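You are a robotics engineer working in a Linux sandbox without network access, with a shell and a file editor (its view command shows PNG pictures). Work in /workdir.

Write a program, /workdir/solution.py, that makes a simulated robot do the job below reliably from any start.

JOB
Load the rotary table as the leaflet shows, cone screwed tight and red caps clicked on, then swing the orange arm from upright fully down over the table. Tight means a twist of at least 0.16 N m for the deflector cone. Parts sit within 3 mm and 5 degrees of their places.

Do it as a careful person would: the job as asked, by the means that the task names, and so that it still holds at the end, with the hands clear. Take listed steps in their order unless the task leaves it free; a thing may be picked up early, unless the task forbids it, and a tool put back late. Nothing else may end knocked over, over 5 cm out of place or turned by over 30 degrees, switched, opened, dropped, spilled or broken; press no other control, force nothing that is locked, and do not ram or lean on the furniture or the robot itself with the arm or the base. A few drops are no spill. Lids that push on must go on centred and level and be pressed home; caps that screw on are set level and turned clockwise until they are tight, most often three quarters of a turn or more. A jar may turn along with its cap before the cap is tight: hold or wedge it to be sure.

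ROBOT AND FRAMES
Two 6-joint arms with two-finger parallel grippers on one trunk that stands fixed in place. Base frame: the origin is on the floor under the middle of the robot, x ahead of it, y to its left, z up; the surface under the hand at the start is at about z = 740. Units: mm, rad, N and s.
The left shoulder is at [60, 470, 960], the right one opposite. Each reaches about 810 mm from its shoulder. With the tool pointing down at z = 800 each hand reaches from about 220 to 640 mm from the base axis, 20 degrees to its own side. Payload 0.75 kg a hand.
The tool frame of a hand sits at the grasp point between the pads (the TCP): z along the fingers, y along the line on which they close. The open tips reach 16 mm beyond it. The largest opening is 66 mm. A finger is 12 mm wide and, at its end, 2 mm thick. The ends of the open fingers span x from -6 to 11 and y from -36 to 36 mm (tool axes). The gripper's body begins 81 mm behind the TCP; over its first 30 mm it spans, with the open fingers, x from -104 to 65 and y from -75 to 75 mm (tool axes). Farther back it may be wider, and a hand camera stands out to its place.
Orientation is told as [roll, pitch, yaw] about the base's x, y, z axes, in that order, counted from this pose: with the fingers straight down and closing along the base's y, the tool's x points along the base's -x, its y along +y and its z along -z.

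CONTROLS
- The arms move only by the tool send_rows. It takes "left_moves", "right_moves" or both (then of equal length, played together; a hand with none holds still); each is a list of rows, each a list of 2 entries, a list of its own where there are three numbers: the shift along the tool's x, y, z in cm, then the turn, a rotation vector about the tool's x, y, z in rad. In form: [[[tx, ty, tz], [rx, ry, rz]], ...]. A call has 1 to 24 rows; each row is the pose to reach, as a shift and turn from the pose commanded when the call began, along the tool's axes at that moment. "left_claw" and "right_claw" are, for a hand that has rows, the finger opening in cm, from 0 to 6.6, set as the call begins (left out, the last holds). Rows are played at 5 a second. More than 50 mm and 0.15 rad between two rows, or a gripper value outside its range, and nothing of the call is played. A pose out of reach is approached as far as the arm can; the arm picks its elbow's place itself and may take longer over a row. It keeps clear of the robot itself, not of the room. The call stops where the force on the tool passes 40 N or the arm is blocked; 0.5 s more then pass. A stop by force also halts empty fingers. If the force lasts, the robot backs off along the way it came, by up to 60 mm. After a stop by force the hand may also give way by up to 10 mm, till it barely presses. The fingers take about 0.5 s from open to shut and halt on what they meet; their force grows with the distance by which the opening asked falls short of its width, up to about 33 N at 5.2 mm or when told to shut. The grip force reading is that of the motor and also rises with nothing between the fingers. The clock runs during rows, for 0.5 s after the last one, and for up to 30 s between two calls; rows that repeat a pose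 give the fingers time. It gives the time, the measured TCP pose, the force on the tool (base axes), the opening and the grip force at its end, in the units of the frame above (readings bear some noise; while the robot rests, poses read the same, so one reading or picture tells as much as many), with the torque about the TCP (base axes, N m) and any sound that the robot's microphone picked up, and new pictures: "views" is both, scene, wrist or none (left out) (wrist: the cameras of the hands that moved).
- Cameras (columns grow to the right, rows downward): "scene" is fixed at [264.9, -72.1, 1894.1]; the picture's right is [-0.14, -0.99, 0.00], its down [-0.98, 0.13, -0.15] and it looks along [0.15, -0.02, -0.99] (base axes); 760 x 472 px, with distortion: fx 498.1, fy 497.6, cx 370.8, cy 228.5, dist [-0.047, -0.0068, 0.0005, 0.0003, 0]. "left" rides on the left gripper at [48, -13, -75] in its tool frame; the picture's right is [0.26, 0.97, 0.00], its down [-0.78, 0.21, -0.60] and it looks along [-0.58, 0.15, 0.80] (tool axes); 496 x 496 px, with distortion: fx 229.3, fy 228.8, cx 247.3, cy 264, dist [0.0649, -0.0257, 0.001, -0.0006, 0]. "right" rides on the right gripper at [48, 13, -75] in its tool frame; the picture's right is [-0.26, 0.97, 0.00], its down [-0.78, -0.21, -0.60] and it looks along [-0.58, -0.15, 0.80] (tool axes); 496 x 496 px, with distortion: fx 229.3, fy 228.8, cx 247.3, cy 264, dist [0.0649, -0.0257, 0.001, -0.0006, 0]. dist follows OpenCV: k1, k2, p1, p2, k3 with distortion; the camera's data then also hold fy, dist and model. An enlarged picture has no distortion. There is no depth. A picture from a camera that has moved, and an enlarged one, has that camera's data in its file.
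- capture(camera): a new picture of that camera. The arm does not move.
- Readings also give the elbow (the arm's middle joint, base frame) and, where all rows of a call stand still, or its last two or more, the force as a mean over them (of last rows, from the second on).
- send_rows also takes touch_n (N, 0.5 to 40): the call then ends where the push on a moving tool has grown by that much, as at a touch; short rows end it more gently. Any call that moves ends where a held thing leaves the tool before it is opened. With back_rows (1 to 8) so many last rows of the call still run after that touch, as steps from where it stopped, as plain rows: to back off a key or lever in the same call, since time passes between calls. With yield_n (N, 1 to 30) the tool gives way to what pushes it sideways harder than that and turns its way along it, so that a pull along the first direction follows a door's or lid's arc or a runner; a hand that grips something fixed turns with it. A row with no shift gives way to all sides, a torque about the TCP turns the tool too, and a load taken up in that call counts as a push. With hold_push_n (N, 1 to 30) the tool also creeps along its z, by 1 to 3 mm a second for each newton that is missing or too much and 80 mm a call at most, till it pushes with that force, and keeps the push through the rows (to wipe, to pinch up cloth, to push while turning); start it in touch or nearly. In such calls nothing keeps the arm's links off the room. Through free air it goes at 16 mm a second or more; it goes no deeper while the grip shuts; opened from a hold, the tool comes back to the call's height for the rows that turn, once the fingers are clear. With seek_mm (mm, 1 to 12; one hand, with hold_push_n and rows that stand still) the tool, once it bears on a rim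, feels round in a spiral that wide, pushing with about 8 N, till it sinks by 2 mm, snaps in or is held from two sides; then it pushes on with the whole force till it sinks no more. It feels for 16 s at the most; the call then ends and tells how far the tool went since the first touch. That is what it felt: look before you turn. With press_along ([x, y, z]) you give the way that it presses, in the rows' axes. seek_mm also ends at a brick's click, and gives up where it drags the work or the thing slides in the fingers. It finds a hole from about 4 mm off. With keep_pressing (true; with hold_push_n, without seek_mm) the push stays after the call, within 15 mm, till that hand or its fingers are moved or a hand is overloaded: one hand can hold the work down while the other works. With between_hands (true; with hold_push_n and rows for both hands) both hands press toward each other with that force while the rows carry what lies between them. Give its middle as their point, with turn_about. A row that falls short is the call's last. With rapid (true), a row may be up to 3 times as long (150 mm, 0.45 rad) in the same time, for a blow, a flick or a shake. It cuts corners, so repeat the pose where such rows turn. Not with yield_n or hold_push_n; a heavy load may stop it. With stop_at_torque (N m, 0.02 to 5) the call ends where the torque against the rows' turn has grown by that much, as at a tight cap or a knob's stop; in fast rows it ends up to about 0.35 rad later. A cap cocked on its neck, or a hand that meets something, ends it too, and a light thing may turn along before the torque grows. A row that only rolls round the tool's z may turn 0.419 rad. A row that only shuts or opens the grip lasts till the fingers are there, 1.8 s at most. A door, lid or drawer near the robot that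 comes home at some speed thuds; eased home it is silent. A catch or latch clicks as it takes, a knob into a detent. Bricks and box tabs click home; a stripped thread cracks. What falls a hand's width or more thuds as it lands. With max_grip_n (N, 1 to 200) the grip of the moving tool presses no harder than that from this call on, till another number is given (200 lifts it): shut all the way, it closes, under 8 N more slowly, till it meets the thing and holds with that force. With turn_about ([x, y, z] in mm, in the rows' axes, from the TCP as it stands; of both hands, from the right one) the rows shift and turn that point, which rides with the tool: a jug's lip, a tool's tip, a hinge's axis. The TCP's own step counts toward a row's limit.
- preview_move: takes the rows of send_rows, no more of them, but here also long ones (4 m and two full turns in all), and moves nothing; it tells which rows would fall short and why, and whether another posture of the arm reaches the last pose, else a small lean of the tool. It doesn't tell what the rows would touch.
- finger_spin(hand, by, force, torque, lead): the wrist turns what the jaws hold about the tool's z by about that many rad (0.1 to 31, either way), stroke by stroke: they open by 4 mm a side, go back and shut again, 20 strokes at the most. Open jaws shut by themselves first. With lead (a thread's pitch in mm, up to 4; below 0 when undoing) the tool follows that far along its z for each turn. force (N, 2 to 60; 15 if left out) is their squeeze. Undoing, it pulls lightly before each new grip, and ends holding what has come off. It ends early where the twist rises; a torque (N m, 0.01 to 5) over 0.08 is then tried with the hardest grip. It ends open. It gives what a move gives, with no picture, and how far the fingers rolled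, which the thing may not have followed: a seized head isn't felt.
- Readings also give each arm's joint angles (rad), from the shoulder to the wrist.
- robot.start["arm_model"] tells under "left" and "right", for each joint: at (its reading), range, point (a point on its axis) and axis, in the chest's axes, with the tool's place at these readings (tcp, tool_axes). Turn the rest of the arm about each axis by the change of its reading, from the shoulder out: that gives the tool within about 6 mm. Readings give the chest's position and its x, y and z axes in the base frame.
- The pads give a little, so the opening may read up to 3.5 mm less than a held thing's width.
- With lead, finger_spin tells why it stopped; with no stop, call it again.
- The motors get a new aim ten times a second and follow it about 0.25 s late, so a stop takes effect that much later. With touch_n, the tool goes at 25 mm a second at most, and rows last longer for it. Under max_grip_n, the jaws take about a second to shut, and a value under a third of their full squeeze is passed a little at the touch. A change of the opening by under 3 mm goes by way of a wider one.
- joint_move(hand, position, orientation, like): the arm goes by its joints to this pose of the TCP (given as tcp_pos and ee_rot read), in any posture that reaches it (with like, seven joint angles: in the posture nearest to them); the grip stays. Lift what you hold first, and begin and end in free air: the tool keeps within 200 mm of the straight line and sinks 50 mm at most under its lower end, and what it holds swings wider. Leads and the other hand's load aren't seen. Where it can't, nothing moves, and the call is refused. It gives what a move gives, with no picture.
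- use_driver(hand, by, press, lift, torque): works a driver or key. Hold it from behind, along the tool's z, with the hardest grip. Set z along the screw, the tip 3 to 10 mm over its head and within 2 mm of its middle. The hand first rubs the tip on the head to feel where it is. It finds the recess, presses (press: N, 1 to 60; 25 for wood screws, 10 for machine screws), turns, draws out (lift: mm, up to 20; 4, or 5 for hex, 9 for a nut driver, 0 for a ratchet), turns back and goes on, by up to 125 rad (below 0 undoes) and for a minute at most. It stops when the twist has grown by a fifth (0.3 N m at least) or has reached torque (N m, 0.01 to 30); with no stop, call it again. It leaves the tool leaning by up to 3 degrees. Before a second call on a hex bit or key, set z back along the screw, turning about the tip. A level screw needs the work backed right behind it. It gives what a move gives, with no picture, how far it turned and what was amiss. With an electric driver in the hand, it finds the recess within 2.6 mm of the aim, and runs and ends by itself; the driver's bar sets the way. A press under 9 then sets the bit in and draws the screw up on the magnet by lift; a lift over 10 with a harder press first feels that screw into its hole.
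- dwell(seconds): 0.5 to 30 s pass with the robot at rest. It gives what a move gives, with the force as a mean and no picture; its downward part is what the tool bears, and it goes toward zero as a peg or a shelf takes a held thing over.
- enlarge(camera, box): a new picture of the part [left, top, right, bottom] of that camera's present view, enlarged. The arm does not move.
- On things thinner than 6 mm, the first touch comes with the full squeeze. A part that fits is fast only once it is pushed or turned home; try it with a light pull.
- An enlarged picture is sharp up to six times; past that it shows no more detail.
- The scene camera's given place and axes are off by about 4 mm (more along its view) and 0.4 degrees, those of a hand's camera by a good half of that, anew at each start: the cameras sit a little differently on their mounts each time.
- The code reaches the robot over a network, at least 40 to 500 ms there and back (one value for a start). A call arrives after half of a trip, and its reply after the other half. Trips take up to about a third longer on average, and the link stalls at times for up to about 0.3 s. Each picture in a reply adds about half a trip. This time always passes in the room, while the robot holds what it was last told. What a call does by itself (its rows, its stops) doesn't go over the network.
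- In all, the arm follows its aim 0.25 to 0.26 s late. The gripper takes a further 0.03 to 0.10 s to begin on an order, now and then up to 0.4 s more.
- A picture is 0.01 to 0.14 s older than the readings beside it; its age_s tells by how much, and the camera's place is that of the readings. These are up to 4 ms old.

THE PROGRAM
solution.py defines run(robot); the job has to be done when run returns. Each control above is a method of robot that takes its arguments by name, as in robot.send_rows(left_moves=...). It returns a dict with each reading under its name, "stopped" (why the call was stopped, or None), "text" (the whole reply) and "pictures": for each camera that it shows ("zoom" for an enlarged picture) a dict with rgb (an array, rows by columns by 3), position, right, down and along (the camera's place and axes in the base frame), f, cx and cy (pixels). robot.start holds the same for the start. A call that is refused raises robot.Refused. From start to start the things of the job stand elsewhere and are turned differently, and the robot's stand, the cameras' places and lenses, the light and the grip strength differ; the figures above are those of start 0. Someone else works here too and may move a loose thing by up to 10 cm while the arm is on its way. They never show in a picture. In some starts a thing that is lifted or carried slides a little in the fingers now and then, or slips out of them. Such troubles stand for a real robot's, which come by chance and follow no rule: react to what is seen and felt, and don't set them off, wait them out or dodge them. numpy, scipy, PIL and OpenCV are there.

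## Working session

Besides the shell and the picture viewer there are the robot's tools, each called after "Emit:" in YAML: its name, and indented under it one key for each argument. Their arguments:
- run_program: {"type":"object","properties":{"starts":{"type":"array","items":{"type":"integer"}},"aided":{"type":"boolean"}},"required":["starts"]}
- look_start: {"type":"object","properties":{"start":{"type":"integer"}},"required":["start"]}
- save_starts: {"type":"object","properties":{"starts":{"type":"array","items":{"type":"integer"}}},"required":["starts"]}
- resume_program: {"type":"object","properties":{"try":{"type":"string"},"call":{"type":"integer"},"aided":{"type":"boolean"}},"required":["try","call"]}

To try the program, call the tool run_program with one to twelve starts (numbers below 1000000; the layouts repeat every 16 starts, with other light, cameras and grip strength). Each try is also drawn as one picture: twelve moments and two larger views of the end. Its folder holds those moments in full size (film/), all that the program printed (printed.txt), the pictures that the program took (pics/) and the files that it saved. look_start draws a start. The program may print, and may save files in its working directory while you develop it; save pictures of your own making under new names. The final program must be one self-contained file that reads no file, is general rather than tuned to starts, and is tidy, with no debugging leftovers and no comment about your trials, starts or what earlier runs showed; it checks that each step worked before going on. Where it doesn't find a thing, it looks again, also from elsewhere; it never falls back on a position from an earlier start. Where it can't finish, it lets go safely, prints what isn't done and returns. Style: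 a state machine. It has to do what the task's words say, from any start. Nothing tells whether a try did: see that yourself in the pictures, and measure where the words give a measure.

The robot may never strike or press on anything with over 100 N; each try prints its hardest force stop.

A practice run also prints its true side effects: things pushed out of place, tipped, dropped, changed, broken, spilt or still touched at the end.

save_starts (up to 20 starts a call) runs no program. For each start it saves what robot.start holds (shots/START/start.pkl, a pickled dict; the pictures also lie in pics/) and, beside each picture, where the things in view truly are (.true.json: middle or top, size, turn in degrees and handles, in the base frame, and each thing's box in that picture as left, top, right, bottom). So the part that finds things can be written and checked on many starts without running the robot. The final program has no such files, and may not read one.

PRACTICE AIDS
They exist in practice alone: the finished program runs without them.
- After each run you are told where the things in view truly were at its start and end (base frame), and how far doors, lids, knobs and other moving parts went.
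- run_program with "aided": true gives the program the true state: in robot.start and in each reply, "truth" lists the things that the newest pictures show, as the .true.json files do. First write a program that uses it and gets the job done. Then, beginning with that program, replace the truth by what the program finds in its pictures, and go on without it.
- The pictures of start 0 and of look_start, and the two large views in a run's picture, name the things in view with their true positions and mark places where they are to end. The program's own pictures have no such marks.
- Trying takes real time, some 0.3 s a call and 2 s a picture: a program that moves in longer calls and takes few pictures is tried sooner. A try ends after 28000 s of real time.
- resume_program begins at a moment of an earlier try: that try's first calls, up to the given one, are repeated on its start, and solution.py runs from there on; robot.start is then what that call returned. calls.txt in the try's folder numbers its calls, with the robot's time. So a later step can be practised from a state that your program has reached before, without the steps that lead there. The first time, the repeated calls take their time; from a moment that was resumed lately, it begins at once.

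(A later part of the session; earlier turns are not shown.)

```bash
cd /workdir; cat src/35_parts.py src/40_room.py src/45_world.py
```

```text
# ---------------------------------------------------------------- the loose parts
# A part's frame sits in the middle of its foot, with z up its axis.


class Turned:
    """A part that is round about its axis, made of convex pieces given as (radius, height) corners."""

    phases = (0.0,)

    def __init__(self, name, pieces, rims, colour="steel", tilts=(0,), pinches=()):
        """tilts are the angles of the axis at which it can rest, pinches the heights at which to hold it."""
        self.name, self.pieces, self.rims, self.colour = name, pieces, rims, colour
        self.tilts, self.pinches = np.radians(tilts), pinches
        self.look = {"steel": {}, "dark": {"sense": 1}, "red": {"layer": "red", "sense": -1}}[colour]
        self.solids = [Hull(np.vstack([circle(r, z, 24) for r, z in piece])) for piece in pieces]
        self.profile = np.vstack(pieces)
        self.radius, self.height = self.profile.max(0)
        self.middle = np.array([0, 0, self.height / 2])
        self.hull = Hull(np.vstack([circle(r * 1.03, z) for r, z in self.profile]))
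        skin = np.vstack([(0, 0), self.profile, (0, self.height)])
        self.cloud = np.vstack([circle(r, z, max(6, int(r * 1.4))) for a, b in zip(skin, skin[1:])
                                for r, z in np.linspace(a, b, int(np.linalg.norm(b - a) / 6) + 1, endpoint=False) if r > 0])

    def radius_at(self, height):
        return np.interp(height, self.profile[:, 1], self.profile[:, 0])

    def resting(self, tilt, heading, spot):
        """Its pose when it rests on a spot, with its middle above that."""
        axes = about_z(heading) @ about_y(tilt)
        lowest = (self.profile @ [-np.sin(tilt), np.cos(tilt)]).min()
        return pose(axes, spot - (axes @ self.middle) * [1, 1, 0] - lowest * UP)

    def squared(self, placed):
        """The same pose, turned about the part's axis so that its y axis is level."""
        across = np.cross(UP, placed[:3, 2])
        if np.linalg.norm(across) < 0.3:
            return placed
        return pose(np.c_[np.cross(unit(across), placed[:3, 2]), unit(across), placed[:3, 2]], placed[:3, 3])

    def postures(self, tilt):
        """The headings worth telling apart at a tilt."""
        if abs(np.sin(tilt)) < 0.1:
            return self.phases
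        return np.linspace(0, 2 * np.pi, int(self.height * 0.4) + 12, endpoint=False)

    def outline(self, eye, step=1.0):
        """The edges seen from the eye: the rims, and the sides where they turn away."""
        edges = [rim(r, z, step, weight=weight) for r, z, weight in self.rims]
        bearing, distance = np.arctan2(eye[1], eye[0]), max(np.hypot(eye[0], eye[1]), 1e-6)
        for piece in self.pieces:
            for (r0, z0), (r1, z1) in zip(piece, piece[1:]):
                cosine = (r0 + (eye[2] - z0) * (r1 - r0) / max(z1 - z0, 1e-6)) / distance
                if z1 - z0 > 3 and abs(cosine) < 1:
                    for angle in bearing + np.arccos(cosine) * np.array([-1, 1]):
                        out = np.array([np.cos(angle), np.sin(angle), 0])
                        edges.append(line(r0 * out + z0 * UP, r1 * out + z1 * UP, step, out, **self.look))
        edges = Edges.join(edges)
        return edges.only(~np.any([solid.hides(eye, edges.points, -0.25) for solid in self.solids], axis=0))


class Gear(Turned):
    """A spur gear of module 2."""

    BORE, THICKNESS = 6.3, 16.0

    def __init__(self, name, teeth):
        tip = teeth + 2.0
        super().__init__(name, [[(tip, 0), (tip, self.THICKNESS)]], [], tilts=(0, 90), pinches=(9, 12))
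        self.phases = np.arange(4) * np.pi / 2 / teeth
        flank = np.array([(teeth - 2.5, 1.72), (teeth - 0.8, 1.7), (teeth + 0.6, 1.33), (tip, 0.68)])
        corners = np.vstack([flank * [1, -1], flank[::-1]])
        tooth = np.c_[np.sqrt(corners[:, 0] ** 2 - corners[:, 1] ** 2), corners[:, 1], np.zeros(8)]
        turns = [pose(about_z(2 * np.pi * k / teeth)) for k in range(teeth)]
        face = Edges.join([line(a, b, 2.0, weight=0.6) for a, b in zip(tooth, tooth[1:])])
        ridge = Edges.join([line(p, p + self.THICKNESS * UP, 4.0, weight=0.5) for p in tooth[3:5]]
                           + [line(a, b, 2.0, weight=0.5) for a, b in zip(tooth[2:5], tooth[3:6])])
        self.face = Edges.join([face.moved(t) for t in turns]).moved(pose(None, self.THICKNESS * UP))
        self.ridges = Edges.join([ridge.moved(t) for t in turns])

    def outline(self, eye, step=1.0):
        if eye[2] < self.THICKNESS / 2:
            flip = pose(DOWN * [-1, -1, 1], self.THICKNESS * UP)
            return self.outline(apply(flip, eye) + 1e-6 * UP, step).moved(flip)
        flat = (eye - self.ridges.points) * [1, 1, 0]
        facing = (unit(flat) * unit(self.ridges.points * [1, 1, 0])).sum(1) > 0.3
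        facing &= np.linalg.norm(flat, axis=1) > 0.15 * eye[2]
        return Edges.join([self.face, self.ridges.only(facing), rim(self.BORE + 1, self.THICKNESS, step),
                           rim(self.BORE, self.THICKNESS - 1, step)])


STUB_RADIUS = 4.95
ARBOR = Turned("arbor", [[(4.1, 0), (STUB_RADIUS, 0.8), (STUB_RADIUS, 17)], [(11, 17), (11, 25)], [(6, 25), (6, 55.8), (4.8, 57)]],
               [(STUB_RADIUS, 0.8, 1), (11, 17, 1), (11, 25, 1), (6, 25, 0.5), (6, 55.8, 1), (4.8, 57, 1)],
               "steel", (0, 99.2), (39, 48))
CAP = Turned("cap", [[(10.5, 0), (10.5, 18.6), (8.5, 20.6)]],
             [(6.5, 0, 1), (10.5, 0, 1), (10.5, 15.3, 0.5), (10.5, 18.6, 1), (8.5, 20.6, 1)], "red", (0, 90, 180), (10, 14))
CONE = Turned("cone", [[(18, 0), (18, 16)], [(17, 16.3), (1.8, 34)]], [(18, 0, 1), (17, 16.3, 1), (1.8, 34, 1)],
              "dark", (0, 90, 131.6), (9, 12))
SMALL_GEAR, LARGE_GEAR = Gear("small gear", 14), Gear("large gear", 24)
SOCKET = Turned("socket", [[(12, 0), (12, SOCKET_TOP)]], [(12, 0, 1), (12, SOCKET_TOP, 1), (6.3, SOCKET_TOP, 1)], "dark")
HUB = Turned("hub", [[(14, 0), (14, HUB_TOP)], [(3.3, HUB_TOP), (3.3, STUD_TOP)]], [(14, 0, 1), (14, HUB_TOP, 1), (3.3, STUD_TOP, 1)])
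HANDLE = Turned("handle", [[(11, 157), (11, 195), (9, 197)]], [(11, 157, 1), (11, 195, 1), (9, 197, 1)], "dark")
NOZZLE = Turned("nozzle", [[(9.5, 12), (9.5, 28)], [(6.5, 28), (6.5, 44)]], [(9.5, 28, 1), (6.5, 44, 1)])
NEEDED = {CONE: 1, ARBOR: 6, SMALL_GEAR: 3, LARGE_GEAR: 3, CAP: 6}
# ---------------------------------------------------------------- the hand's body


def finger_hull(*sections):
    return Hull([(x, y, z) for z, xs, ys in sections for x in xs for y in ys])


# One finger, with y counted outward from where its pad is.
FINGER = [finger_hull((16.8, (-3, 8.5), (0, 2.5)), (-10, (-11, 15), (1, 14.5)), (-52, (-28, 29), (4, 27))),
          finger_hull((-52, (-28, 29), (4, 27)), (-62, (-26, 27), (4, 31)), (-77, (-22, 22), (4, 31)))]
# The rail, the motor, the wrist, and the unused camera on its bracket.
BODY = [Hull([(x, s * y, z) for s in (1, -1) for x, y, z in (
            (-21, 76, -76), (21, 76, -76), (-31, 15, -76), (-21, 76, -99), (21, 76, -99), (-40, 12, -99), (33, 18, -99))]),
        box((-42, 17), (-24, 24), (-142, -99)), drum(37, -235, -142),
        Hull([(x, y, z) for y in (-24, 24) for x, z in ((-103, -95), (-115, -121), (-74, -139), (-36, -139), (-60, -110))])]
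BODY_MARGIN = 2.0  # the hand's body keeps this much more distance than its fingers
FOREARM_RADIUS = 42.0
# What each hand must keep out of: the robot's platform, its own arm's foot and the other arm where it is parked.
ROBOT = {side: [box((-250, 180), (-602, 602), (600, 835)), drum(85, 835, 1020).moved(pose(None, SHOULDER[side] * [1, 1, 0])),
                box((-250, 170), (-100 * s, -602 * s), (835, 1500))] for side, s in (("left", 1), ("right", -1))}


def nominal_mount(side):
    """The pose of a hand's camera in its tool frame."""
    s = 1 if side == "left" else -1
    axes = np.array([[0.2557 * s, 0.9668, 0], [-0.776, 0.205 * s, -0.5965], [-0.5765, 0.1526 * s, 0.8027]])
    return pose(rot(rotvec(axes.T)), [47.7, -12.7 * s, -74.6])


HAND = {side: BODY + [box((-9.5, 9.5), (-9.5, 9.5), (-19, 0)).moved(nominal_mount(side))] for side in SHOULDER}
HAND_CORNERS = {side: np.vstack([hull.corners for hull in hulls]) for side, hulls in HAND.items()}


def finger_hulls(opening):
    """Both fingers' hulls in the tool frame."""
    sides = [pose(np.diag([1.0, s, 1.0]), [0, s * opening / 2, 0]) for s in (1, -1)]
    return [hull.moved(t) for t in sides for hull in FINGER]


class Obstacles:
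    """Points on the things that a hand must keep clear of; the robot counts too, and all below the floor.

    blocked are tool poses at which a hand has met something that is not among the points.
    """

    def __init__(self, clouds, floor, blocked=()):
        self.points = np.vstack(clouds)
        self.tree = cKDTree(self.points)
        self.floor, self.blocked = floor, blocked

    def near(self, centre, radius):
        offsets = self.points - centre
        return self.points[np.einsum("ij,ij->i", offsets, offsets) < radius ** 2]

    def clearance(self, side, tool, opening, load=None):
        """The hand's distance from the nearest obstacle, up to 40 mm; the more they overlap, the further below 0.

        The fingertips may go down to the floor. load is the hull of a carried thing, in the tool frame.
        """
        corners = apply(tool, HAND_CORNERS[side])
        fingers = FINGER[0].corners + [0, opening / 2, 0]
        fingers = apply(tool, np.vstack([fingers, fingers * [1, -1, 1]] + ([load.corners] if load else [])))
        room = min(40.0, corners[:, 2].min() - self.floor - BODY_MARGIN, 5 + 4 * (fingers[:, 2].min() - self.floor),
                   *(hull.distance(np.vstack([corners, fingers])).min() - 12 for hull in ROBOT[side]))
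        points = apply(inverse(tool), self.near(apply(tool, [0, 0, -90]), 180))
        front, back = points[points[:, 2] > -100], points[points[:, 2] < -30]
        folded = np.c_[front[:, 0], np.abs(front[:, 1]) - opening / 2, front[:, 2]]
        gaps = np.concatenate([[room], *(hull.distance(folded) for hull in FINGER), load.distance(front) if load else [],
                               *(hull.distance(back) - BODY_MARGIN for hull in HAND[side])])
        return gaps.min() if gaps.min() > 0 else -np.linalg.norm(gaps[gaps < 0])

    def jaw_room(self, tool, opening, width):
        """The distance from the nearest obstacle of the space that the fingers sweep as they shut to a width."""
        x, y, z = apply(inverse(tool), self.near(tool[:3, 3], 80)).T
        swept = Hull(np.vstack([FINGER[0].corners + [0, span / 2, 0] for span in (width, opening)]))
        return swept.distance(np.c_[x, np.abs(y), z]).min(initial=40.0)

    def arm_clearance(self, side, q):
        _, joints, _ = chain(side, q)
        spine = np.linspace(joints[2], joints[3], 12)
        return min(self.tree.query(spine, distance_upper_bound=120)[0].min(), 120) - FOREARM_RADIUS
# ---------------------------------------------------------------- what is where


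class Part:
    """A part with its pose in the world; slot is its place on the rotary table once it is there."""

    def __init__(self, shape, placed, score=0.0):
        self.shape, self.placed, self.score = shape, placed, score
        self.slot = None

    @property
    def middle(self):
        return apply(self.placed, self.shape.middle)

    @property
    def cloud(self):
        return apply(self.placed, self.shape.cloud)

    @property
    def hull(self):
        return self.shape.hull.moved(self.placed)

    @property
    def solids(self):
        return [solid.moved(self.placed) for solid in self.shape.solids]

    @property
    def top(self):
        return self.placed[2, 3] + self.shape.height

    @property
    def tilt(self):
        return np.arccos(np.clip(self.placed[2, 2], -1, 1))


class Slot:
    """A place for a part. On the rotary table, guide is what it goes into or onto, and entry the height
    above the place at which it begins to do so. push is the force that seats it."""

    def __init__(self, shape, placed, guide=None, entry=0.0, push=2.0, cost=0.0):
        self.shape, self.placed, self.guide, self.entry, self.push, self.cost = shape, placed, guide, entry, push, cost


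def job_steps(table):
    """The places on the rotary table, step by step as in the leaflet."""
    def ring(shapes, z, guides, push):
        return [Slot(shape, table @ pose(None, place + z * UP), guide, guide.top - DISC_Z - z, push)
                for shape, place, guide in zip(shapes, SOCKETS, guides)]

    sockets, arbors = ([Part(shape, table @ pose(None, place + z * UP)) for place in SOCKETS] for shape, z in ((SOCKET, 0), (ARBOR, 1)))
    gears = [LARGE_GEAR if colour == "blue" else SMALL_GEAR for colour in RING_COLOUR]
    return [[Slot(CONE, table @ pose(None, THREAD_TOP * UP), Part(HUB, table), STUD_TOP - THREAD_TOP, 3.0)],
            ring([ARBOR] * 6, 1.0, sockets, 5.0), ring(gears, 26.0, arbors, 4.0), ring([CAP] * 6, 42.4, arbors, 14.0)]


class World:
    """The rotary table, the fixtures round it and the parts."""

    def __init__(self, table):
        self.table = table
        self.steps = job_steps(table)
        self.parts = []
        self.border = None  # a prism round all that stood on the bench at first
        self.refuted = []  # what seemed a part from afar and was none from close by
        self.blocked = []  # the tool poses at which a pick has failed
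        self.clouds = {"table": apply(table, TABLE_CLOUD), "lever": apply(self.lever(0.0), LEVER_CLOUD)}
        self.set_fixtures({})

    def lever(self, angle):
        """The lever's pose when it is swung down by an angle."""
        return self.table @ pose(about_y(-angle), HINGE)

    def set_fixtures(self, fixtures):
        """Takes in the poses of the fixtures. knobs and bulk are the small and large things that block the view."""
        self.fixtures = fixtures
        self.knobs = [hull.moved(self.table) for hull in TABLE_KNOBS]
        self.bulk = [hull.moved(self.table) for hull in TABLE_BULK]
        self.strokes = [apply(self.table, points) for points in TABLE_STROKES]
        for fixture, placed in fixtures.items():
            self.clouds[fixture.name] = apply(placed, fixture.cloud)
            self.knobs += [hull.moved(placed) for hull in fixture.knobs]
            self.bulk += [hull.moved(placed) for hull in fixture.bulk]
            self.strokes += [apply(placed, points) for points in fixture.strokes]

    def mark_border(self):
        points = self.obstacles().points
        points = points[points[:, 2] < BENCH_Z + 15] * [1, 1, 0]
        self.border = Hull(np.vstack([points + 500 * UP, points - 500 * UP]))

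    def unexplained(self, view, *without):
        """The picture with all that is known blotted out."""
        return view.blotted([hull.corners for hull in self.knobs + self.solids(*without)], self.strokes)

    def solids(self, *without):
        return [solid for part in self.parts if part not in without for solid in part.solids]

    def obstacles(self, *without, floor=BENCH_Z):
        return Obstacles([cloud for name, cloud in self.clouds.items() if name not in without]
                         + [part.cloud for part in self.parts if part not in without], floor, self.blocked)

    def around(self, part, placed):
        """The obstacles for a hand that takes or leaves a part at a pose."""
        lowest = apply(placed, part.shape.cloud)[:, 2].min()
        floor = self.floor(apply(placed, part.shape.middle))
        return self.obstacles(part, floor=lowest if lowest < floor + 6 else floor)

    def floor(self, point):
        """The height of the surface at a point."""
        local = apply(inverse(self.table), point)[:2]
        if np.linalg.norm(local) < DISC_RADIUS:
            return DISC_Z
        if (np.abs(local) < PLATE).all():
            return DISC_Z + PLATE_TOP
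        for fixture, placed in self.fixtures.items():
            if (np.abs(apply(inverse(placed), point)[:2]) < fixture.half).all():
                return BENCH_Z + fixture.floor
        return BENCH_Z

    def is_bare(self, point, eye):
        """Whether the bench itself lies open at a point, as seen from the eye."""
        return self.floor(point) == BENCH_Z and not any(hull.hides(eye, point[None])[0] for hull in self.bulk[len(TABLE_BULK):])

    def has_room_for(self, part):
        """Whether a part could be there: clear of all sockets, or standing in one."""
        return all(knob.distance(part.cloud).min() > -1.5 or np.linalg.norm((knob.corners.mean(0) - part.middle)[:2]) < 3
                   for knob in self.knobs)

    def replace(self, old, new):
        self.parts[self.parts.index(old)] = new

    def loose(self, shape=None):
        return [part for part in self.parts if part.slot is None and shape in (None, part.shape)]

    def doubtful(self):
        return [part for part in self.loose() if part.score < SURE_SCORE]

    def steps_done(self):
        filled = {part.slot for part in self.parts}
        return next((k for k, step in enumerate(self.steps) if not filled.issuperset(step)), len(self.steps))

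    def open_slots(self):
        """The empty places of the first step that is not done yet."""
        filled = {part.slot for part in self.parts}
        return [slot for step in self.steps[self.steps_done():][:1] for slot in step if slot not in filled]

    def missing(self):
        """The shapes of which fewer are known than the job needs."""
        return [shape for shape, count in NEEDED.items() if sum(part.shape is shape for part in self.parts) < count]
```

```bash
cd /workdir; cat src/47_finding.py src/65_looking.py
```

```text
# ---------------------------------------------------------------- finding things in pictures

LEAST_SCORE = 0.17
SURE_SCORE = 0.29


def seek_rings(view, eyes, centre, span, turns):
    """Rough pose of the rotary table in the camera's axes, from its painted rings.

    It lies within span of centre, and the camera's pose is about one of eyes.
    """
    ticks = np.arange(-span - 116, span + 116.1, 2.0)
    x, y = np.meshgrid(ticks + centre[0], ticks + centre[1])
    plane = np.stack([x, y, np.full_like(x, centre[2])], -1)
    stencils = np.zeros((len(turns), 2, 117, 117), np.float32)
    for stencil, turn in zip(stencils, turns):
        for k, place in enumerate(SOCKETS @ about_z(turn).T):
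            middle = np.round((place[:2] / 2 + 58) * 16).astype(int)
            cv2.circle(stencil[k % 2], middle.tolist(), int(4 * sum(RING_RADII[RING_COLOUR[k]])), 1, 2, shift=4)
    best, found = -np.inf, None
    for eye in eyes:
        points = apply(inverse(eye), plane)
        pixels = view.pixels(points)
        seen = view.inside(pixels) & (points[..., 2] > 10)
        paints = [np.clip(sample(view.layer(colour), pixels) - 8, 0, 12) * seen for colour in RING_COLOUR[:2]]
        lines = [cv2.GaussianBlur(p, (0, 0), 1) - cv2.GaussianBlur(p, (0, 0), 4) for p in paints]
        for stencil, turn in zip(stencils, turns):
            score = sum(cv2.matchTemplate(lines[k].astype(np.float32), stencil[k], cv2.TM_CCORR) for k in (0, 1))
            _, top, _, spot = cv2.minMaxLoc(score)
            if top > best:
                best = top
                found = inverse(eye) @ pose(about_z(turn), centre + np.r_[2 * np.array(spot) - span, 0])
    return found


def cells(centre, half, span):
    """Middles of squares, span to either side, that cover a rectangle."""
    counts = np.ceil(np.asarray(half) / span - 1e-6).astype(int)
    return [centre + [x * span, y * span, 0] for x, y in product(*(range(1 - n, n, 2) for n in counts))]


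def from_above(view, centre, half, grain):
    """The picture as a camera in the same place would take it looking straight down, at grain mm a pixel."""
    x, y = np.meshgrid(centre[0] + np.arange(-half[0], half[0], grain), centre[1] - np.arange(-half[1], half[1], grain))
    points = apply(inverse(view.eye), np.stack([x, y, np.full_like(x, centre[2])], -1))
    eye = view.eye[:3, 3]
    return View({"rgb": sample(view.rgb, view.pixels(points)), "f": (eye[2] - centre[2]) / grain,
                 "cx": (eye[0] - x[0, 0]) / grain, "cy": (y[0, 0] - eye[1]) / grain, "position": eye,
                 "right": [1, 0, 0], "down": [0, -1, 0], "along": [0, 0, -1]})


def find_fixture(view, fixture, world, most_turn):
    """The pose of a fixture on the bench round the rotary table, turned by up to so many degrees; or None."""
    centre, half = world.table[:3, 3] + [70, 0, BENCH_Z - DISC_Z], np.array([280, 490])
    if fixture.bulk:
        rough, span, grain = view, 70.0, 4.0
    else:
        rough, span, grain = from_above(view, centre, half + 140, 2.0), 140.0, 2.0
    turns = np.radians(np.arange(-most_turn, most_turn + 0.1, grain * 0.8))
    tries = [found for spot in cells(centre, half, span) for turn in turns
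             for found in slide(rough, fixture.outline, pose(about_z(turn), spot), span + 5, grain, count=3)
             if world.is_bare(found[1][:3, 3], view.eye[:3, 3])]
    fits = [view.eye @ fit_edges(view, fixture.outline, inverse(view.eye) @ placed, [8, 8, 1, 0.003, 0.003, 0.04],
                                 (4, 3, 2, 2)).placed for _, placed in sorted(tries, key=lambda t: -t[0])[:12]]
    score, placed = max(((support(view, fixture.outline, placed, 2.0) or 0, placed) for placed in fits),
                        key=lambda t: t[0], default=(0, None))
    note("fixture", fixture.name, score, placed is not None and (placed[:3, 3] - world.table[:3, 3], np.degrees(rotvec(placed[:3, :3])[2])))
    return placed if score > LEAST_SCORE else None


def refine_fixture(view, fixture, placed):
    """A fixture's pose from a closer picture."""
    starts = [shifted(placed, [x, y, 0]) for x, y in product((-6, -3, 0, 3, 6), repeat=2)]
    fits = [fit_edges(view, fixture.outline, inverse(view.eye) @ start, [4, 4, 0.3, 0.002, 0.002, 0.04], (5, 3, 2, 2))
            for start in starts]
    return view.eye @ max(fits, key=lambda fit: fit.share).placed


def has_colour(view, shape, placed, hulls=()):
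    """Whether a part at that pose would be in plain view, and the picture has its colour there."""
    to_eye = inverse(view.eye)
    points = apply(to_eye @ placed, shape.middle + 0.8 * (shape.cloud - shape.middle))
    seen = view.inside(view.pixels(points)) & (points[:, 2] > 10)
    for hull in hulls:
        seen &= ~hull.hides(np.zeros(3), points)
    if seen.mean() < 0.3:
        return False
    pixels = view.pixels(points[seen])[None]
    red, blue = (np.median(sample(view.layer(name), pixels)) for name in ("red", "blue"))
    if shape.colour == "red" or red > 12 or blue > 12:
        return shape.colour == "red" and red > 20
    middle = apply(to_eye @ placed, shape.middle)
    around = view.pixels(middle + circle(max(shape.radius, shape.height / 2) * 1.6, 0, 24))[None]
    light = np.percentile(sample(view.rgb, around).max(-1), 65)
    own = sample(view.rgb, pixels).max(-1)
    return np.median(own) < 0.7 * light if shape.colour == "dark" else np.percentile(own, 80) > 0.55 * light


def refine(view, shape, placed, sigma, hulls=(), slack=2.0, axes=None):
    """Fits a part to the picture, from up to slack mm off.

    sigma tells how far it may shift along and turn about the axes; unless given, these are level with x along its heading.
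    """
    scale = view.focal[0] / np.linalg.norm(apply(placed, shape.middle) - view.eye[:3, 3])
    axes = about_z(np.arctan2(placed[1, 2], placed[0, 2])) if axes is None else axes
    centred = pose(axes, apply(placed, shape.middle))
    inner = inverse(centred) @ placed
    step = max(0.8, 1.2 / scale)
    fit = fit_edges(view, lambda eye: shape.outline(apply(inverse(inner), eye), step).moved(inner), inverse(view.eye) @ centred,
                    sigma, np.maximum(scale * slack * np.array([1, 0.75, 0.5, 0.3, 0.2, 0.15]), 1.5), hulls)
    placed = view.eye @ fit.placed @ inner
    return Part(shape, placed, support(view, shape.outline, placed, 0.5, hulls) or 0.0)


def at_rest(placed, height=1.0, tilt=0.01):
    """The sigma for refining a part that rests on a surface."""
    return [4, 4, height, tilt, tilt if abs(placed[2, 2]) > 0.99 else max(tilt, 0.1), 0.2]


def covers(view, hull, part):
    """The share of a part that lies in line with a hull, as seen from the camera."""
    eye = view.eye[:3, 3]
    return hull.hides(eye, eye + 3 * (part.cloud - eye)).mean()


def overlap(view, a, b):
    """Whether two finds cannot both be true."""
    return (covers(view, a.hull, b) > 0.6 or covers(view, b.hull, a) > 0.6
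            or (a.hull.distance(b.cloud) < -2).mean() > 0.25)


def shapes_worth_trying(view, shapes, spot, span):
    """The shapes whose colour, and some edges, show near a spot."""
    region = box(*([c - span - 12, c + span + 12] for c in spot[:2]), (spot[2], spot[2] + 30)).corners
    points = apply(inverse(view.eye), region)
    pixels = np.clip(view.pixels(points), 0, view.size).astype(int)
    window = np.s_[pixels[:, 1].min():pixels[:, 1].max(), pixels[:, 0].min():pixels[:, 0].max()]
    free = view.free[window] > 0
    least = 60 * (view.focal[0] / points[:, 2].mean()) ** 2
    if points[:, 2].min() < 10 or free.sum() < 4 * least:
        return []
    shown = {"red": (view.layer("red")[window][free] > 20).sum() > least,
             "dark": (view.rgb[window][free].max(-1) < 0.6 * np.median(view.rgb[::8, ::8].max(-1))).sum() > 4 * least,
             "steel": (np.linalg.norm(view.slants(1)[window][free], axis=-1) > 0.5).sum() > 0.25 * least}
    return [shape for shape in shapes if shown[shape.colour]]


def search(view, world, shapes, centre, half, fallen):
    """All that looks like one of the shapes, upright or fallen, in a rectangle of the surface that centre lies on."""
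    view = world.unexplained(view)
    distance = np.linalg.norm(centre - view.eye[:3, 3])
    span, eye = min(0.05 * distance + 8, 60.0, max(half)), view.eye[:3, 3]
    step = max(1.2, 1.5 * distance / view.focal[0])
    hulls = view.fingers + [hull.moved(inverse(view.eye)) for hull in world.bulk]
    found = []
    for spot in cells(centre, half, span):
        for shape in shapes_worth_trying(view, shapes, spot, span):
            for tilt in shape.tilts[1:] if fallen else shape.tilts[:1]:
                tries = [hit for heading in shape.postures(tilt) for hit in
                         slide(view, lambda e: shape.outline(e, step), shape.resting(tilt, heading, spot), span + 2, 1.0, count=5)]
                taken = []
                for score, placed in sorted(tries, key=lambda t: -t[0])[:30]:
                    middle = apply(placed, shape.middle)
                    rise = world.floor(middle) - spot[2]
                    if score < 0.7 * LEAST_SCORE or abs(rise) > 12 or len(taken) > 5:
                        continue
                    placed = shifted(placed, (eye - middle) * rise / (eye - middle)[2])
                    if any(gap(placed, other)[0] < 6 for other in taken) or not has_colour(view, shape, placed, hulls):
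                        continue
                    taken.append(placed)
                    part = refine(view, shape, placed, at_rest(placed), hulls, 2.0 if tilt == 0 else 3.0)
                    if part.score > LEAST_SCORE and world.has_room_for(part):
                        part.view = view
                        found.append(part)
    return found


def search_askew(view, world, shape, spot):
    """All that looks like a part near a spot, whichever way it lies and whatever it is propped up on."""
    view = world.unexplained(view)
    step = max(1.2, 1.5 * np.linalg.norm(spot - view.eye[:3, 3]) / view.focal[0])
    hulls = view.fingers + [hull.moved(inverse(view.eye)) for hull in world.bulk]
    tilts = np.linspace(0, np.pi, len(shape.postures(1.0)) // 2 + 1)
    starts = [pose(about_z(heading) @ about_y(tilt) @ about_z(phase), spot + rise * UP) @ pose(None, -shape.middle)
              for tilt in tilts for heading in shape.postures(tilt) for phase in shape.phases for rise in (0, 28)]
    hits = [hit for start in starts for hit in slide(view, lambda e: shape.outline(e, step), start, 35.0, 1.2, axes=view.eye[:3, :2].T)]
    found = []
    for _, placed in sorted(hits, key=lambda hit: -hit[0])[:30]:
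        for slack in (3.5, 2.0):
            part = refine(view, shape, placed, [12, 12, 12, 0.2, 0.2, 0.2], hulls, slack)
            placed, part.view = part.placed, view
        if BENCH_Z - 4 < part.cloud[:, 2].min() < world.floor(part.middle) + 65 and has_colour(view, shape, placed, hulls):
            found.append(part)
    return found


def novelties(world, areas, earlier):
    """The spots where the pictures show edges that the earlier ones did not, and that no known thing accounts for."""
    found, spots = [], []
    for (view, centre, half), (old, _, _) in zip(areas, earlier):
        now, before = (np.linalg.norm(picture.slants(1), axis=-1) for picture in (view, old))
        fresh = np.maximum(now - cv2.dilate(before, np.ones((3, 3))) - 0.15, 0) * world.unexplained(view).free
        fresh = cv2.GaussianBlur(fresh, (0, 0), 12 * view.focal[0] / np.linalg.norm(centre - view.eye[:3, 3]))
        grid = np.array([[*spot[:2], world.floor(spot) + 15] for spot in cells(centre, half, 5.0)])
        found += zip(sample(fresh, view.pixels(apply(inverse(view.eye), grid))[None])[0], grid)
    for amount, spot in sorted(found, key=lambda item: -item[0]):
        if amount > 0.015 and len(spots) < 4 and all(np.linalg.norm(spot - other) > 50 for other in spots):
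            note("novelty", amount, spot - world.table[:3, 3])
            spots.append(spot)
    return spots


def adopt(world, finds, least=LEAST_SCORE):
    """Takes the best finds into the world, as many of each shape as are still missing."""
    for part in sorted(finds, key=lambda part: -part.score):
        refuted = any(other.shape is part.shape and np.linalg.norm(other.middle - part.middle) < 8 for other in world.refuted)
        if (part.score >= least and part.shape in world.missing() and not refuted
                and not any(overlap(part.view, part, other) for other in world.parts)):
            world.parts.append(part)


def find_parts(world, areas):
    """Seeks the missing parts in areas given as (picture, centre, half): upright ones first, then fallen ones."""
    finds = []
    for fallen, least in ((False, SURE_SCORE), (True, LEAST_SCORE)):
        finds += [part for view, centre, half in areas for part in search(view, world, world.missing(), centre, half, fallen)]
        adopt(world, finds, least)
    return finds


def is_gone(part, views, world):
    """Whether the picture that has a part most in its middle should show it and does not."""
    view = min(views, key=lambda view: np.abs(view.pixels(apply(inverse(view.eye), part.middle)) / view.size - 0.5).max())
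    hulls = [hull.moved(inverse(view.eye)) for hull in world.bulk + world.solids(part) if hull.hides(view.eye[:3, 3], part.cloud).any()]
    if support(view, part.shape.outline, part.placed, 0.5, hulls) is None:
        return False
    starts = [part.placed @ pose(about_z(phase)) for phase in part.shape.phases]
    score = max(refine(view, part.shape, placed, at_rest(placed), hulls).score for placed in starts)
    note("there", part.shape.name, part.middle, score, has_colour(view, part.shape, part.placed, hulls))
    return score < 0.7 * LEAST_SCORE or not has_colour(view, part.shape, part.placed, hulls)
# ---------------------------------------------------------------- close looks from the hand

CLOSE_SCORE = 0.2


def spread_out(points, span):
    return (points[:, None] + circle(span, 0, 4)).reshape(-1, 3)


def turned_about(placed, turn, point):
    return pose(rot(turn), point) @ pose(None, -point) @ placed


def in_the_way(view, hulls, points):
    """The fingers and those of the hulls that hide any of the points, in the camera's axes."""
    return view.fingers + [hull.moved(inverse(view.eye)) for hull in hulls if hull.hides(view.eye[:3, 3], points).any()]


def best_fit(view, shape, starts, span, sigma, hulls, axes=None):
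    """Slides a part round each start, level or with axes across the picture, and refines the best places."""
    plane = np.eye(3)[:2] if axes is None else view.eye[:3, :2].T
    hits = [hit for start in starts for hit in slide(view, shape.outline, start, span, 0.8, hulls, 2, plane)]
    fits = [refine(view, shape, placed, sigma, hulls, 1.6, axes) for _, placed in sorted(hits, key=lambda hit: -hit[0])[:4]]
    return max(fits, key=lambda part: part.score, default=Part(shape, starts[0]))


def locate(arm, world, part, carried=(), span=14.0):
    """Looks for a resting part near where it is thought to be, then also higher up and askew. The part as seen, or None."""
    shape, region = part.shape, spread_out(part.cloud[::3], span)
    view = arm.look(region, 5.0)
    view = view if shape.colour == "red" else world.unexplained(view, part)
    hulls = in_the_way(view, [*world.knobs, *world.bulk, *world.solids(part), *carried], region)
    upright = abs(part.placed[2, 2]) > 0.99
    starts = [turned_about(part.placed, turn * UP, part.middle) for turn in (shape.phases if upright else (0, -0.15, 0.15))]
    seen = best_fit(view, shape, starts, span, at_rest(part.placed, 1.5, 0.02), hulls)
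    note("locate", view, part, seen, hulls)
    if seen.score < 1.3 * CLOSE_SCORE:
        starts = [shifted(turned_about(start, turn, part.middle), rise * UP)
                  for start in starts[::2] for turn in [np.zeros(3), *circle(0.25, 0, 6)] for rise in (0, 10, 24)]
        askew = best_fit(view, shape, starts, span + 6, at_rest(part.placed, 5.0, 0.12), hulls)
        note("askew", view, part, askew, hulls)
        seen = askew if askew.score > 1.2 * seen.score else seen
    if seen.score > CLOSE_SCORE and (shape.colour != "red" or has_colour(view, shape, seen.placed, hulls)):
        return Part(shape, seen.placed, SURE_SCORE)
    return None


def pinched(shape, held):
    """A part's pose in the tool frame once the fingers have squeezed it square between them."""
    axis = unit(held[:3, 2] * [1, 0, 1])
    return pose(turn_between(held[:3, 2], axis) @ held[:3, :3], apply(held, shape.middle) * [1, 0, 1] - shape.height / 2 * axis)


def in_hand(view, shape, held):
    """The pose in the tool frame of a part that was held so but may have slid since, or None."""
    sigma, axes, best = [3, 1, 3, 0.02, 0.12, 0.02], view.tool[:3, :3], None
    axes = np.c_[np.cross(axes[:, 1], axes @ held[:3, 2]), axes[:, 1], axes @ held[:3, 2]]
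    for span, pitches in ((4, [0]), (12, np.linspace(-0.6, 0.6, 9))):
        starts = [view.tool @ turned_about(held, [0, pitch, 0], PINCH) @ pose(about_z(phase))
                  for pitch in pitches for phase in shape.phases]
        seen = best_fit(view, shape, starts, span, sigma[:5] + [0.2], view.fingers, rot(rotvec(axes)))
        note("in hand", view, Part(shape, view.tool @ held), seen, view.fingers)
        best = seen if best is None or seen.score > 1.1 * best.score else best
        if best.score > 1.5 * CLOSE_SCORE:
            break
    return inverse(view.tool) @ best.placed if best.score > 0.7 * CLOSE_SCORE else None


def table_offset(view, world, slot, part):
    """How far from its place the hand sees the rotary table round a slot; part is the one that is at or over it."""
    eye, guide = view.eye[:3, 3], slot.guide
    twins = [other for other in world.parts if gap(other.placed, guide.placed)[0] < 3]
    rings = RINGS.moved(world.table)
    rings = rings.only(~np.any([knob.hides(eye, rings.points, 0.8) for knob in world.knobs], axis=0))
    edges = Edges.join([rings, guide.shape.outline(apply(inverse(guide.placed), eye)).moved(guide.placed)])
    hulls = in_the_way(view, world.bulk + world.solids(*twins) + part.solids, edges.points)
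    edges = edges.moved(inverse(slot.placed))
    scale = view.focal[0] / np.linalg.norm(eye - slot.placed[:3, 3])
    fit = fit_edges(view, lambda eye: edges, inverse(view.eye) @ slot.placed, [1.5, 1.5, 1.0, 0.004, 0.004, 0.004],
                    np.maximum(scale * np.array([2.4, 1.6, 1.0, 0.6, 0.5]), 1.5), hulls)
    offset = (view.eye @ fit.placed)[:3, 3] - slot.placed[:3, 3]
    note("offset", view, edges, fit, hulls, offset)
    return offset if fit.share > 0.3 and fit.count > 25 and np.linalg.norm(offset) < 4 else np.zeros(3)


def on_slot(arm, world, part, slot):
    """Looks at a part that should sit in a slot. The part as seen there, seated or stuck higher up, or None."""
    shape, there = part.shape, Part(part.shape, slot.placed)
    region = np.vstack([spread_out(there.cloud[::3], 8.0), apply(slot.guide.placed, circle(34))])
    view = arm.look(region, 5.0)
    offset = table_offset(view, world, slot, there)
    below = [other for other in world.parts if gap(other.placed, slot.guide.placed)[0] < 3 and other.top < there.top]
    knobs = [knob for knob in world.knobs if shape is not CONE]
    hulls = in_the_way(view, knobs + world.bulk + world.solids(part, *below), there.cloud)
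    starts = [shifted(slot.placed, offset + rise * UP) @ pose(about_z(phase))
              for rise in np.arange(-3, slot.entry + 3, 1.5) for phase in shape.phases]
    starts.sort(key=lambda placed: -(support(view, shape.outline, placed, 1.0, hulls) or 0))
    seen = max((refine(view, shape, placed, [0.4, 0.4, 2, 0.015, 0.015, 0.2], hulls, 1.2) for placed in starts[:3]),
               key=lambda part: part.score)
    note("on slot", view, Part(shape, shifted(slot.placed, offset)), seen, hulls)
    seen.placed = shifted(seen.placed, -offset)
    return seen if seen.score > CLOSE_SCORE else None
```

```bash
cd /workdir; cat src/50_arm.py src/55_route.py
```

```text
# ---------------------------------------------------------------- the arms

JOINT_STIFFNESS = np.array([43.0, 265.0, 227.0, 10.0, 37.0, 10.4])  # N m per rad
SAG_PER_TORQUE = np.array([0.0, 2.45, 1.9, 10.0, 3.0, 0.0]) * 1e-3
DEAD_BAND = np.array([3.2, 4.0, 7.0, 3.0, 4.0, 4.3]) * 1e-3
DEAD_BAND_PER_TORQUE = np.array([0.0, 1.25, 0.0, 0.0, 0.0, 0.0]) * 1e-3
FULL_OPENING = 66.0

# Calibration: joint offsets, shift of the shoulder, shift and turn of the camera on its mount.
CALIBRATION_SIGMA = np.r_[[0.02] * 3, [0.06] * 3, 10.0, 10.0, 2.0, [2.0] * 3, [0.004] * 3]


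class Trouble(Exception):
    """A step did not go as it should."""


class Link:
    """The robot, with its newest readings and the sounds so far kept."""

    def __init__(self, robot):
        self.robot = robot
        self.readings = dict(robot.start)
        self.heard = ""

    def call(self, control, **arguments):
        try:
            reply = getattr(self.robot, control)(**arguments)
        except self.robot.Refused as refusal:
            raise Trouble(f"{control} was refused: {refusal}") from None
        if "time" in reply:
            self.readings = reply
            self.heard += str(reply.get("heard") or "")
        return reply

    def picture(self, camera, window=None):
        if window is None:
            return View(self.call("capture", camera=camera)["pictures"][camera])
        return View(self.call("enlarge", camera=camera, box=[int(v) for v in window])["pictures"]["zoom"])


def gravity_torque(side, q):
    tool, points, axes = chain(side, q)
    bodies = [(1, 0.8, points[1] + 0.68 * (points[2] - points[1])),
              (2, 0.75, points[2] + 0.52 * (points[3] - points[2])),
              (4, 0.1, points[4] + 45 * tool[:3, 2]), (5, 0.85, apply(tool, [-12, 0, -95]))]
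    torque = np.zeros(6)
    for last, mass, centre in bodies:
        arm = centre - points
        torque += 9.81e-3 * mass * (arm[:, 0] * axes[:, 1] - arm[:, 1] * axes[:, 0]) * (np.arange(6) <= last)
    return torque


class Arm:
    """One arm. Poses are true poses in the world; q are motor angles."""

    def __init__(self, link, side):
        self.link, self.side = link, side
        self.lens = View(link.readings["pictures"][side])
        self.calibration = np.zeros(15)
        self.sightings = []
        self.command = None
        self.adrift = True  # whether the command is only roughly known, as after a stop
        self.heading = np.zeros(6)  # the side of its dead band that each joint last moved to
        self.opening = FULL_OPENING

    # What is read

    def read(self, name):
        return self.link.readings[f"{self.side}_{name}"]

    def read_pose(self):
        return pose(Rotation.from_euler("xyz", self.read("ee_rot")).as_matrix() @ DOWN, self.read("tcp_pos"))

    @property
    def q(self):
        coarse = np.delete(self.read("joint angles"), 2) * JOINT_SIGN[self.side]
        fine = solve_joints(self.side, self.read_pose(), coarse)
        return fine if fine is not None and np.abs(fine - coarse).max() < 0.02 else coarse

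    @property
    def width(self):
        return self.read("gripper_width")

    # Calibration

    def tool(self, q=None, calibration=None):
        c = self.calibration if calibration is None else calibration
        return shifted(forward(self.side, (self.q if q is None else q) + c[:6]), c[6:9])

    def mount(self, calibration=None):
        c = self.calibration if calibration is None else calibration
        return pose(rot(c[12:]), c[9:12]) @ nominal_mount(self.side)

    def joints(self, tool, near=None, spare=0.005):
        """Motor angles that put the tool at a pose with so much of their range to spare, or None."""
        q = solve_joints(self.side, shifted(tool, -self.calibration[6:9]), near)
        if q is None or joint_room(q - self.calibration[:6]) < spare or q[2] < 0.35 + 5 * spare:
            return None
        return q - self.calibration[:6]

    def learn(self, q, table, fit):
        """Takes in one sighting of the rotary table and fits the calibration anew."""
        noise = fit.spread + np.diag([0.3, 0.3, 0.3, 0.0012, 0.0012, 0.001]) ** 2
        self.sightings.append((q, inverse(table), fit.placed, np.linalg.cholesky(np.linalg.inv(noise)).T))
        self.sightings = self.sightings[:8] + self.sightings[8:][-8:]

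        def misfit(x):
            c = x * CALIBRATION_SIGMA
            mount, errors = self.mount(c), [x]
            for angles, to_table, placed, weight in self.sightings:
                error = to_table @ self.tool(angles, c) @ mount @ placed
                errors.append(weight @ np.r_[error[:3, 3], rotvec(error[:3, :3])])
            return np.concatenate(errors)

        x = least_squares(misfit, self.calibration / CALIBRATION_SIGMA, loss="soft_l1", f_scale=2.5,
                          max_nfev=12, xtol=1e-3).x
        self.calibration = x * CALIBRATION_SIGMA

    # Looking

    def look(self, points=None, zoom=4.0):
        """A picture from the hand, enlarged round the given world points; its eye is the true one."""
        window = None
        eye = self.tool() @ self.mount()
        if points is not None:
            pixels = np.clip(self.lens.pixels(apply(inverse(eye), points)), 0, self.lens.size)
            low, high = pixels.min(0), pixels.max(0)
            half = max((high - low).max(), self.lens.size[0] / zoom) / 2
            if half < 0.4 * self.lens.size[0]:
                middle = np.clip((low + high) / 2, half, self.lens.size - half)
                window = np.r_[middle - half, middle + half]
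        view = self.link.picture(self.side, window)
        read = solve_joints(self.side, view.eye @ inverse(nominal_mount(self.side)), self.q)
        view.q = self.q if read is None or np.abs(read - self.q).max() > 0.03 else (read + self.q) / 2
        view.tool = self.tool(view.q)
        view.eye = view.tool @ self.mount()
        view.fingers = [hull.moved(inverse(self.mount())) for hull in finger_hulls(self.width)]
        return view

    # Moving

    def jump(self, q):
        """Goes to a posture by the robot's own joint move, which also sets the command anew."""
        aim = q + self.lead(q, np.zeros(6))
        target = forward(self.side, aim)
        reply = self.link.call("joint_move", hand=self.side, position=target[:3, 3].tolist(),
                               orientation=Rotation.from_matrix(target[:3, :3] @ DOWN).as_euler("xyz").tolist(),
                               like=np.insert(aim * JOINT_SIGN[self.side], 2, 0.0).tolist())
        self.command, self.heading, self.adrift = target, np.zeros(6), False
        if reply["stopped"]:
            self.halted(True)
            raise Trouble(reply["stopped"])

    def halted(self, stopped):
        """Guesses the command when a move has ended early: a stop sets it to the measured pose."""
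        self.command = self.read_pose() if stopped else forward(self.side, self.q + self.lead(self.q, self.heading))
        self.heading, self.adrift = np.zeros(6), True

    def anchor(self):
        """Makes the command known again. The hand must be in free air."""
        if self.adrift:
            try:
                self.jump(self.q)
            except Trouble:
                self.halted(False)

    def send(self, commands, opening=None, turn=0.145, **options):
        """Plays commanded poses as rows that turn by no more than told. Returns why it ended early, or None."""
        rows = []
        for target in commands:
            last = rows[-1] if rows else self.command
            distance, angle = gap(last, target)
            parts = int(max(distance / 48, angle / turn)) + 1
            rows += [blend(last, target, (k + 1) / parts) for k in range(parts)]
        if opening is not None:
            self.opening = float(np.clip(opening, 0, FULL_OPENING))
            options[f"{self.side}_claw"] = self.opening / 10
        for first in range(0, len(rows), 24):
            chunk = rows[first:first + 24]
            steps = [inverse(self.command) @ target for target in chunk]
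            options[f"{self.side}_moves"] = [[(s[:3, 3] / 10).tolist(), rotvec(s[:3, :3]).tolist()] for s in steps]
            reply = self.link.call("send_rows", **options)
            ended = reply["stopped"] or next((key for key in reply if "out of reach" in key), None)
            if ended:
                self.halted(reply["stopped"])
                return ended
            self.command = pose(rot(rotvec(chunk[-1][:3, :3])), chunk[-1][:3, 3])
        return None

    def lead(self, q, heading):
        """How far the command must lie from q for the joints to come to rest there."""
        torque = gravity_torque(self.side, q)
        return heading * (DEAD_BAND + DEAD_BAND_PER_TORQUE * np.abs(torque)) - SAG_PER_TORQUE * torque

    def follow(self, path, speed=200.0, opening=None, push=None, rest=0, **options):
        """Goes through motor postures, making up for sag and friction.

        push is a force in N and the world point where it acts; it is built up at the last posture.
        """
        start = self.q
        nodes = np.array([start] + list(path))
        tools = [forward(self.side, q) for q in nodes]
        lengths = [max(d, 330 * a, 150 * np.abs(dq).max(), 1e-3)
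                   for (d, a), dq in zip(map(gap, tools, tools[1:]), np.diff(nodes, axis=0))]
        marks = np.r_[0, np.cumsum(np.divide(lengths, speed))]
        count = int(np.ceil(marks[-1] / 0.2))
        shares = np.r_[0.4, [1.0] * (count - 1), 0.5, 0.2] if count > 2 else np.ones(count)
        spots = np.cumsum(shares) / shares.sum() * marks[-1]
        postures = np.stack([np.interp(spots, marks, nodes[:, j]) for j in range(6)], 1)
        commands, before = [], start
        for q in postures:
            self.heading, before = np.clip(self.heading + (q - before) / 0.0008, -1, 1), q
            commands.append(q + self.lead(q, self.heading))
        if push is not None:
            force, point = push
            local = apply(tools[-1] @ inverse(self.tool(before)), point)
            bend = jacobian(self.side, before, local)[:3].T @ force / 1000 / JOINT_STIFFNESS
            count = int(np.ceil(np.linalg.norm(force) / 5))
            self.heading = np.clip(self.heading + bend / 0.0008, -1, 1)
            commands += [before + self.lead(before, self.heading) + bend * (k + 1) / count for k in range(count)]
        commands += commands[-1:] * rest
        return self.send([forward(self.side, q) for q in commands], opening, **options)

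    def fly(self, path, speeds, opening=None):
        """Goes through motor postures in free air. Where the wrist is straight it cannot follow rows, and goes by joint moves."""
        wrist = np.array([q[4] for q in [self.q, *path, path[-1]]])
        straight = (wrist[:-1] * wrist[1:] < 0) | (np.minimum(np.abs(wrist[:-1]), np.abs(wrist[1:])) < 0.15)
        for by_joints, legs in groupby(zip(straight, [*path, path[-1]], [*speeds, 60.0]), key=lambda leg: leg[0]):
            _, postures, paces = zip(*legs)
            if by_joints:
                for q in postures:
                    self.jump(q)
            elif ended := self.follow(postures, paces, opening, rest=1):
                raise Trouble(ended)
        if gap(self.tool(), self.tool(path[-1]))[0] > 7:
            self.send([self.command] * 3)
        if gap(self.tool(), self.tool(path[-1]))[0] > 12:
            self.halted(False)
            raise Trouble(f"the {self.side} arm is not where it was sent")

    def line_through(self, targets):
        """Motor postures along straight lines through poses."""
        path, start = [self.q], self.tool()
        for target in targets:
            distance, angle = gap(start, target)
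            for share in np.linspace(0, 1, int(max(distance / 12, angle / 0.1)) + 2)[1:]:
                q = self.joints(blend(start, target, share), path[-1], -0.015)
                if q is None or np.abs(q - path[-1]).max() > 0.9:
                    raise Trouble("a pose is out of reach")
                path.append(q)
            start = target
        return path[1:]

    def move(self, *targets, speed=80.0, **options):
        stopped = self.follow(self.line_through(targets), speed, **options)
        if stopped:
            raise Trouble(stopped)

    def come_to(self, *targets, point, slack, speed=60.0):
        """Moves, and then mends the last pose while a point of the tool is off by more than slack along x, y and z."""
        self.move(*targets, speed=speed, rest=1)
        for _ in range(2):
            error = apply(self.tool(), point) - apply(targets[-1], point)
            if np.linalg.norm(error / slack) > 1:
                self.move(shifted(targets[-1], -0.4 * np.clip(error, -3, 3)), speed=speed, rest=1)

    def press(self, force, point):
        """Presses down at a world point, from where the tool is."""
        stopped = self.follow([self.q], 30.0, push=(-force * UP, point), rest=1)
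        if stopped:
            raise Trouble(stopped)

    def roll(self, angle, step, **options):
        """Turns the hand about its own axis, by step a row. Returns why it was stopped, or None."""
        turns = np.linspace(0, angle, int(abs(angle) / step) + 2)[1:]
        return self.send([self.command @ pose(about_z(turn)) for turn in turns], turn=0.41, **options)

    def grip(self, force=200.0):
        self.send([self.command] * (3 if force > 33 else 5), 0.0, max_grip_n=force)

    def let_go(self, opening):
        """Takes the strain off what is held and opens the fingers."""
        self.follow([self.q], 30.0)
        self.send([self.command] * 3, opening)
# ---------------------------------------------------------------- routes through free air

PARK = {side: solve_joints(side, pose(hand_axes(-1.5 * s), [30, 230 * s, 1100])) for side, s in (("left", 1), ("right", -1))}
DRAWN_IN = np.array([0.0, 0.25, 1.5, 0.0, 1.3, 0.0])  # a posture in which the arm can swing past everything
LEVERAGE = np.array([650.0, 650.0, 450.0, 200.0, 250.0, 110.0])  # how far a joint moves the hand, in mm per rad


class Air:
    """The free space for an arm on its way between two postures; near them it may be as tight as they are."""

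    def __init__(self, arm, obstacles, opening, load, ends, margin):
        self.arm, self.obstacles, self.opening, self.load, self.margin = arm, obstacles, opening, load, margin
        self.ends = [(arm.tool(q), self.room(q)) for q in ends]

    def room(self, q):
        return min(self.obstacles.clearance(self.arm.side, self.arm.tool(q), self.opening, self.load),
                   self.obstacles.arm_clearance(self.arm.side, q + self.arm.calibration[:6]))

    def spare(self, q):
        tool = self.arm.tool(q)
        return self.room(q) - min([self.margin] + [tight - 1.5 + self.margin / 120 * gap(tool, end)[0] for end, tight in self.ends])

    def reach(self, a, b):
        """The share of the straight way between two postures that is free."""
        length, free, share = np.abs(b - a) @ LEVERAGE + 1e-6, 0.0, 0.0
        while free < 1 and (spare := self.spare(a + share * (b - a))) >= 0:
            free, share = share, min(share + max(2 * spare, 10.0) / length, 1.0)
        return free

    def is_free(self, nodes):
        return all(q is not None for q in nodes) and all(self.reach(a, b) == 1 for a, b in zip(nodes, nodes[1:]))


def raised(arm, q, level, pull):
    """The posture with the hand at least at that level and nearer to the shoulder by at least pull."""
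    tool = arm.tool(q)
    inward = unit((SHOULDER[arm.side] - tool[:3, 3]) * [1, 1, 0])
    postures = (arm.joints(shifted(tool, max(level - tool[2, 3], 0) * UP + (pull + more) * inward), q) for more in (0, 15, 40, 80))
    return next((found for found in postures if found is not None), None)


def plain_route(air, start, goal):
    """Up, in, across, out and down, as low and short as is free."""
    near = gap(air.arm.tool(start), air.arm.tool(goal))[0] < 60
    for level, pull in ((0 if near else 860, 0), (890, 0), (900, 80), (950, 0), (950, 170), (1040, 220)):
        nodes = [start] + [raised(air.arm, q, level, p) for q, p in ((start, 0), (start, pull), (goal, pull), (goal, 0))] + [goal]
        if air.is_free(nodes):
            return nodes
    return None


def winding_route(air, start, goal):
    """Grows branching ways from both ends, towards the drawn-in posture, until they meet; then cuts corners."""
    random = np.random.default_rng(0)
    trees = [[[start]], [[goal]]]

    def grow(tree, target):
        way = min(tree, key=lambda way: np.abs(way[-1] - target) @ LEVERAGE)
        share = air.reach(way[-1], target)
        if share > 0:
            tree.append(way + [way[-1] + (1 if share == 1 else 0.7 * share) * (target - way[-1])])
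        return share

    for turn in range(600):
        own, other = trees[turn % 2], trees[1 - turn % 2]
        end = own[random.integers(len(own))][-1]
        hub = DRAWN_IN + end * [1, 0, 0, 0, 0, 1] + random.normal(0, 0.3, 6)
        target = end + random.uniform() ** 2 * (hub - end) + random.normal(0, 1, 6) * random.choice([8, 25, 60]) / LEVERAGE
        if grow(own, np.clip(target, JOINT_LOW + 0.03, JOINT_HIGH - 0.03)) > 0 and grow(other, own[-1][-1]) == 1:
            nodes = trees[0][-1] + trees[1][-1][-2::-1]
            short = [0]
            while short[-1] < len(nodes) - 1:
                here = short[-1]
                short.append(next(k for k in range(len(nodes) - 1, here, -1) if k == here + 1 or air.is_free([nodes[here], nodes[k]])))
            return [nodes[k] for k in short]
    return None


def plan_route(arm, obstacles, goal, opening, load=None, start=None, margin=16.0):
    """Postures that lead to the goal, and the speed that the room allows at each; or None."""
    start = arm.q if start is None else start
    for planner, share in ((plain_route, 1.0), (winding_route, 1.0), (winding_route, 0.5)):
        air = Air(arm, obstacles, opening, load, (start, goal), margin * share)
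        nodes = planner(air, start, goal)
        if nodes:
            path = [q for a, b in zip(nodes, nodes[1:]) for q in np.linspace(a, b, int(np.abs(b - a) @ LEVERAGE / 60) + 2)[1:]]
            return path, np.clip([9 * air.room(q) for q in path], 60, 240)
    return None


def travel(arm, obstacles, goal, opening, load=None, margin=16.0):
    """Takes an arm to a posture through free air. An empty hand opens as told on the way."""
    arm.anchor()
    route = plan_route(arm, obstacles, goal, opening if load else max(opening, arm.width), load, margin=margin)
    if route is None:
        raise Trouble(f"the {arm.side} arm finds no free way")
    arm.fly(*route, None if load else opening)
```

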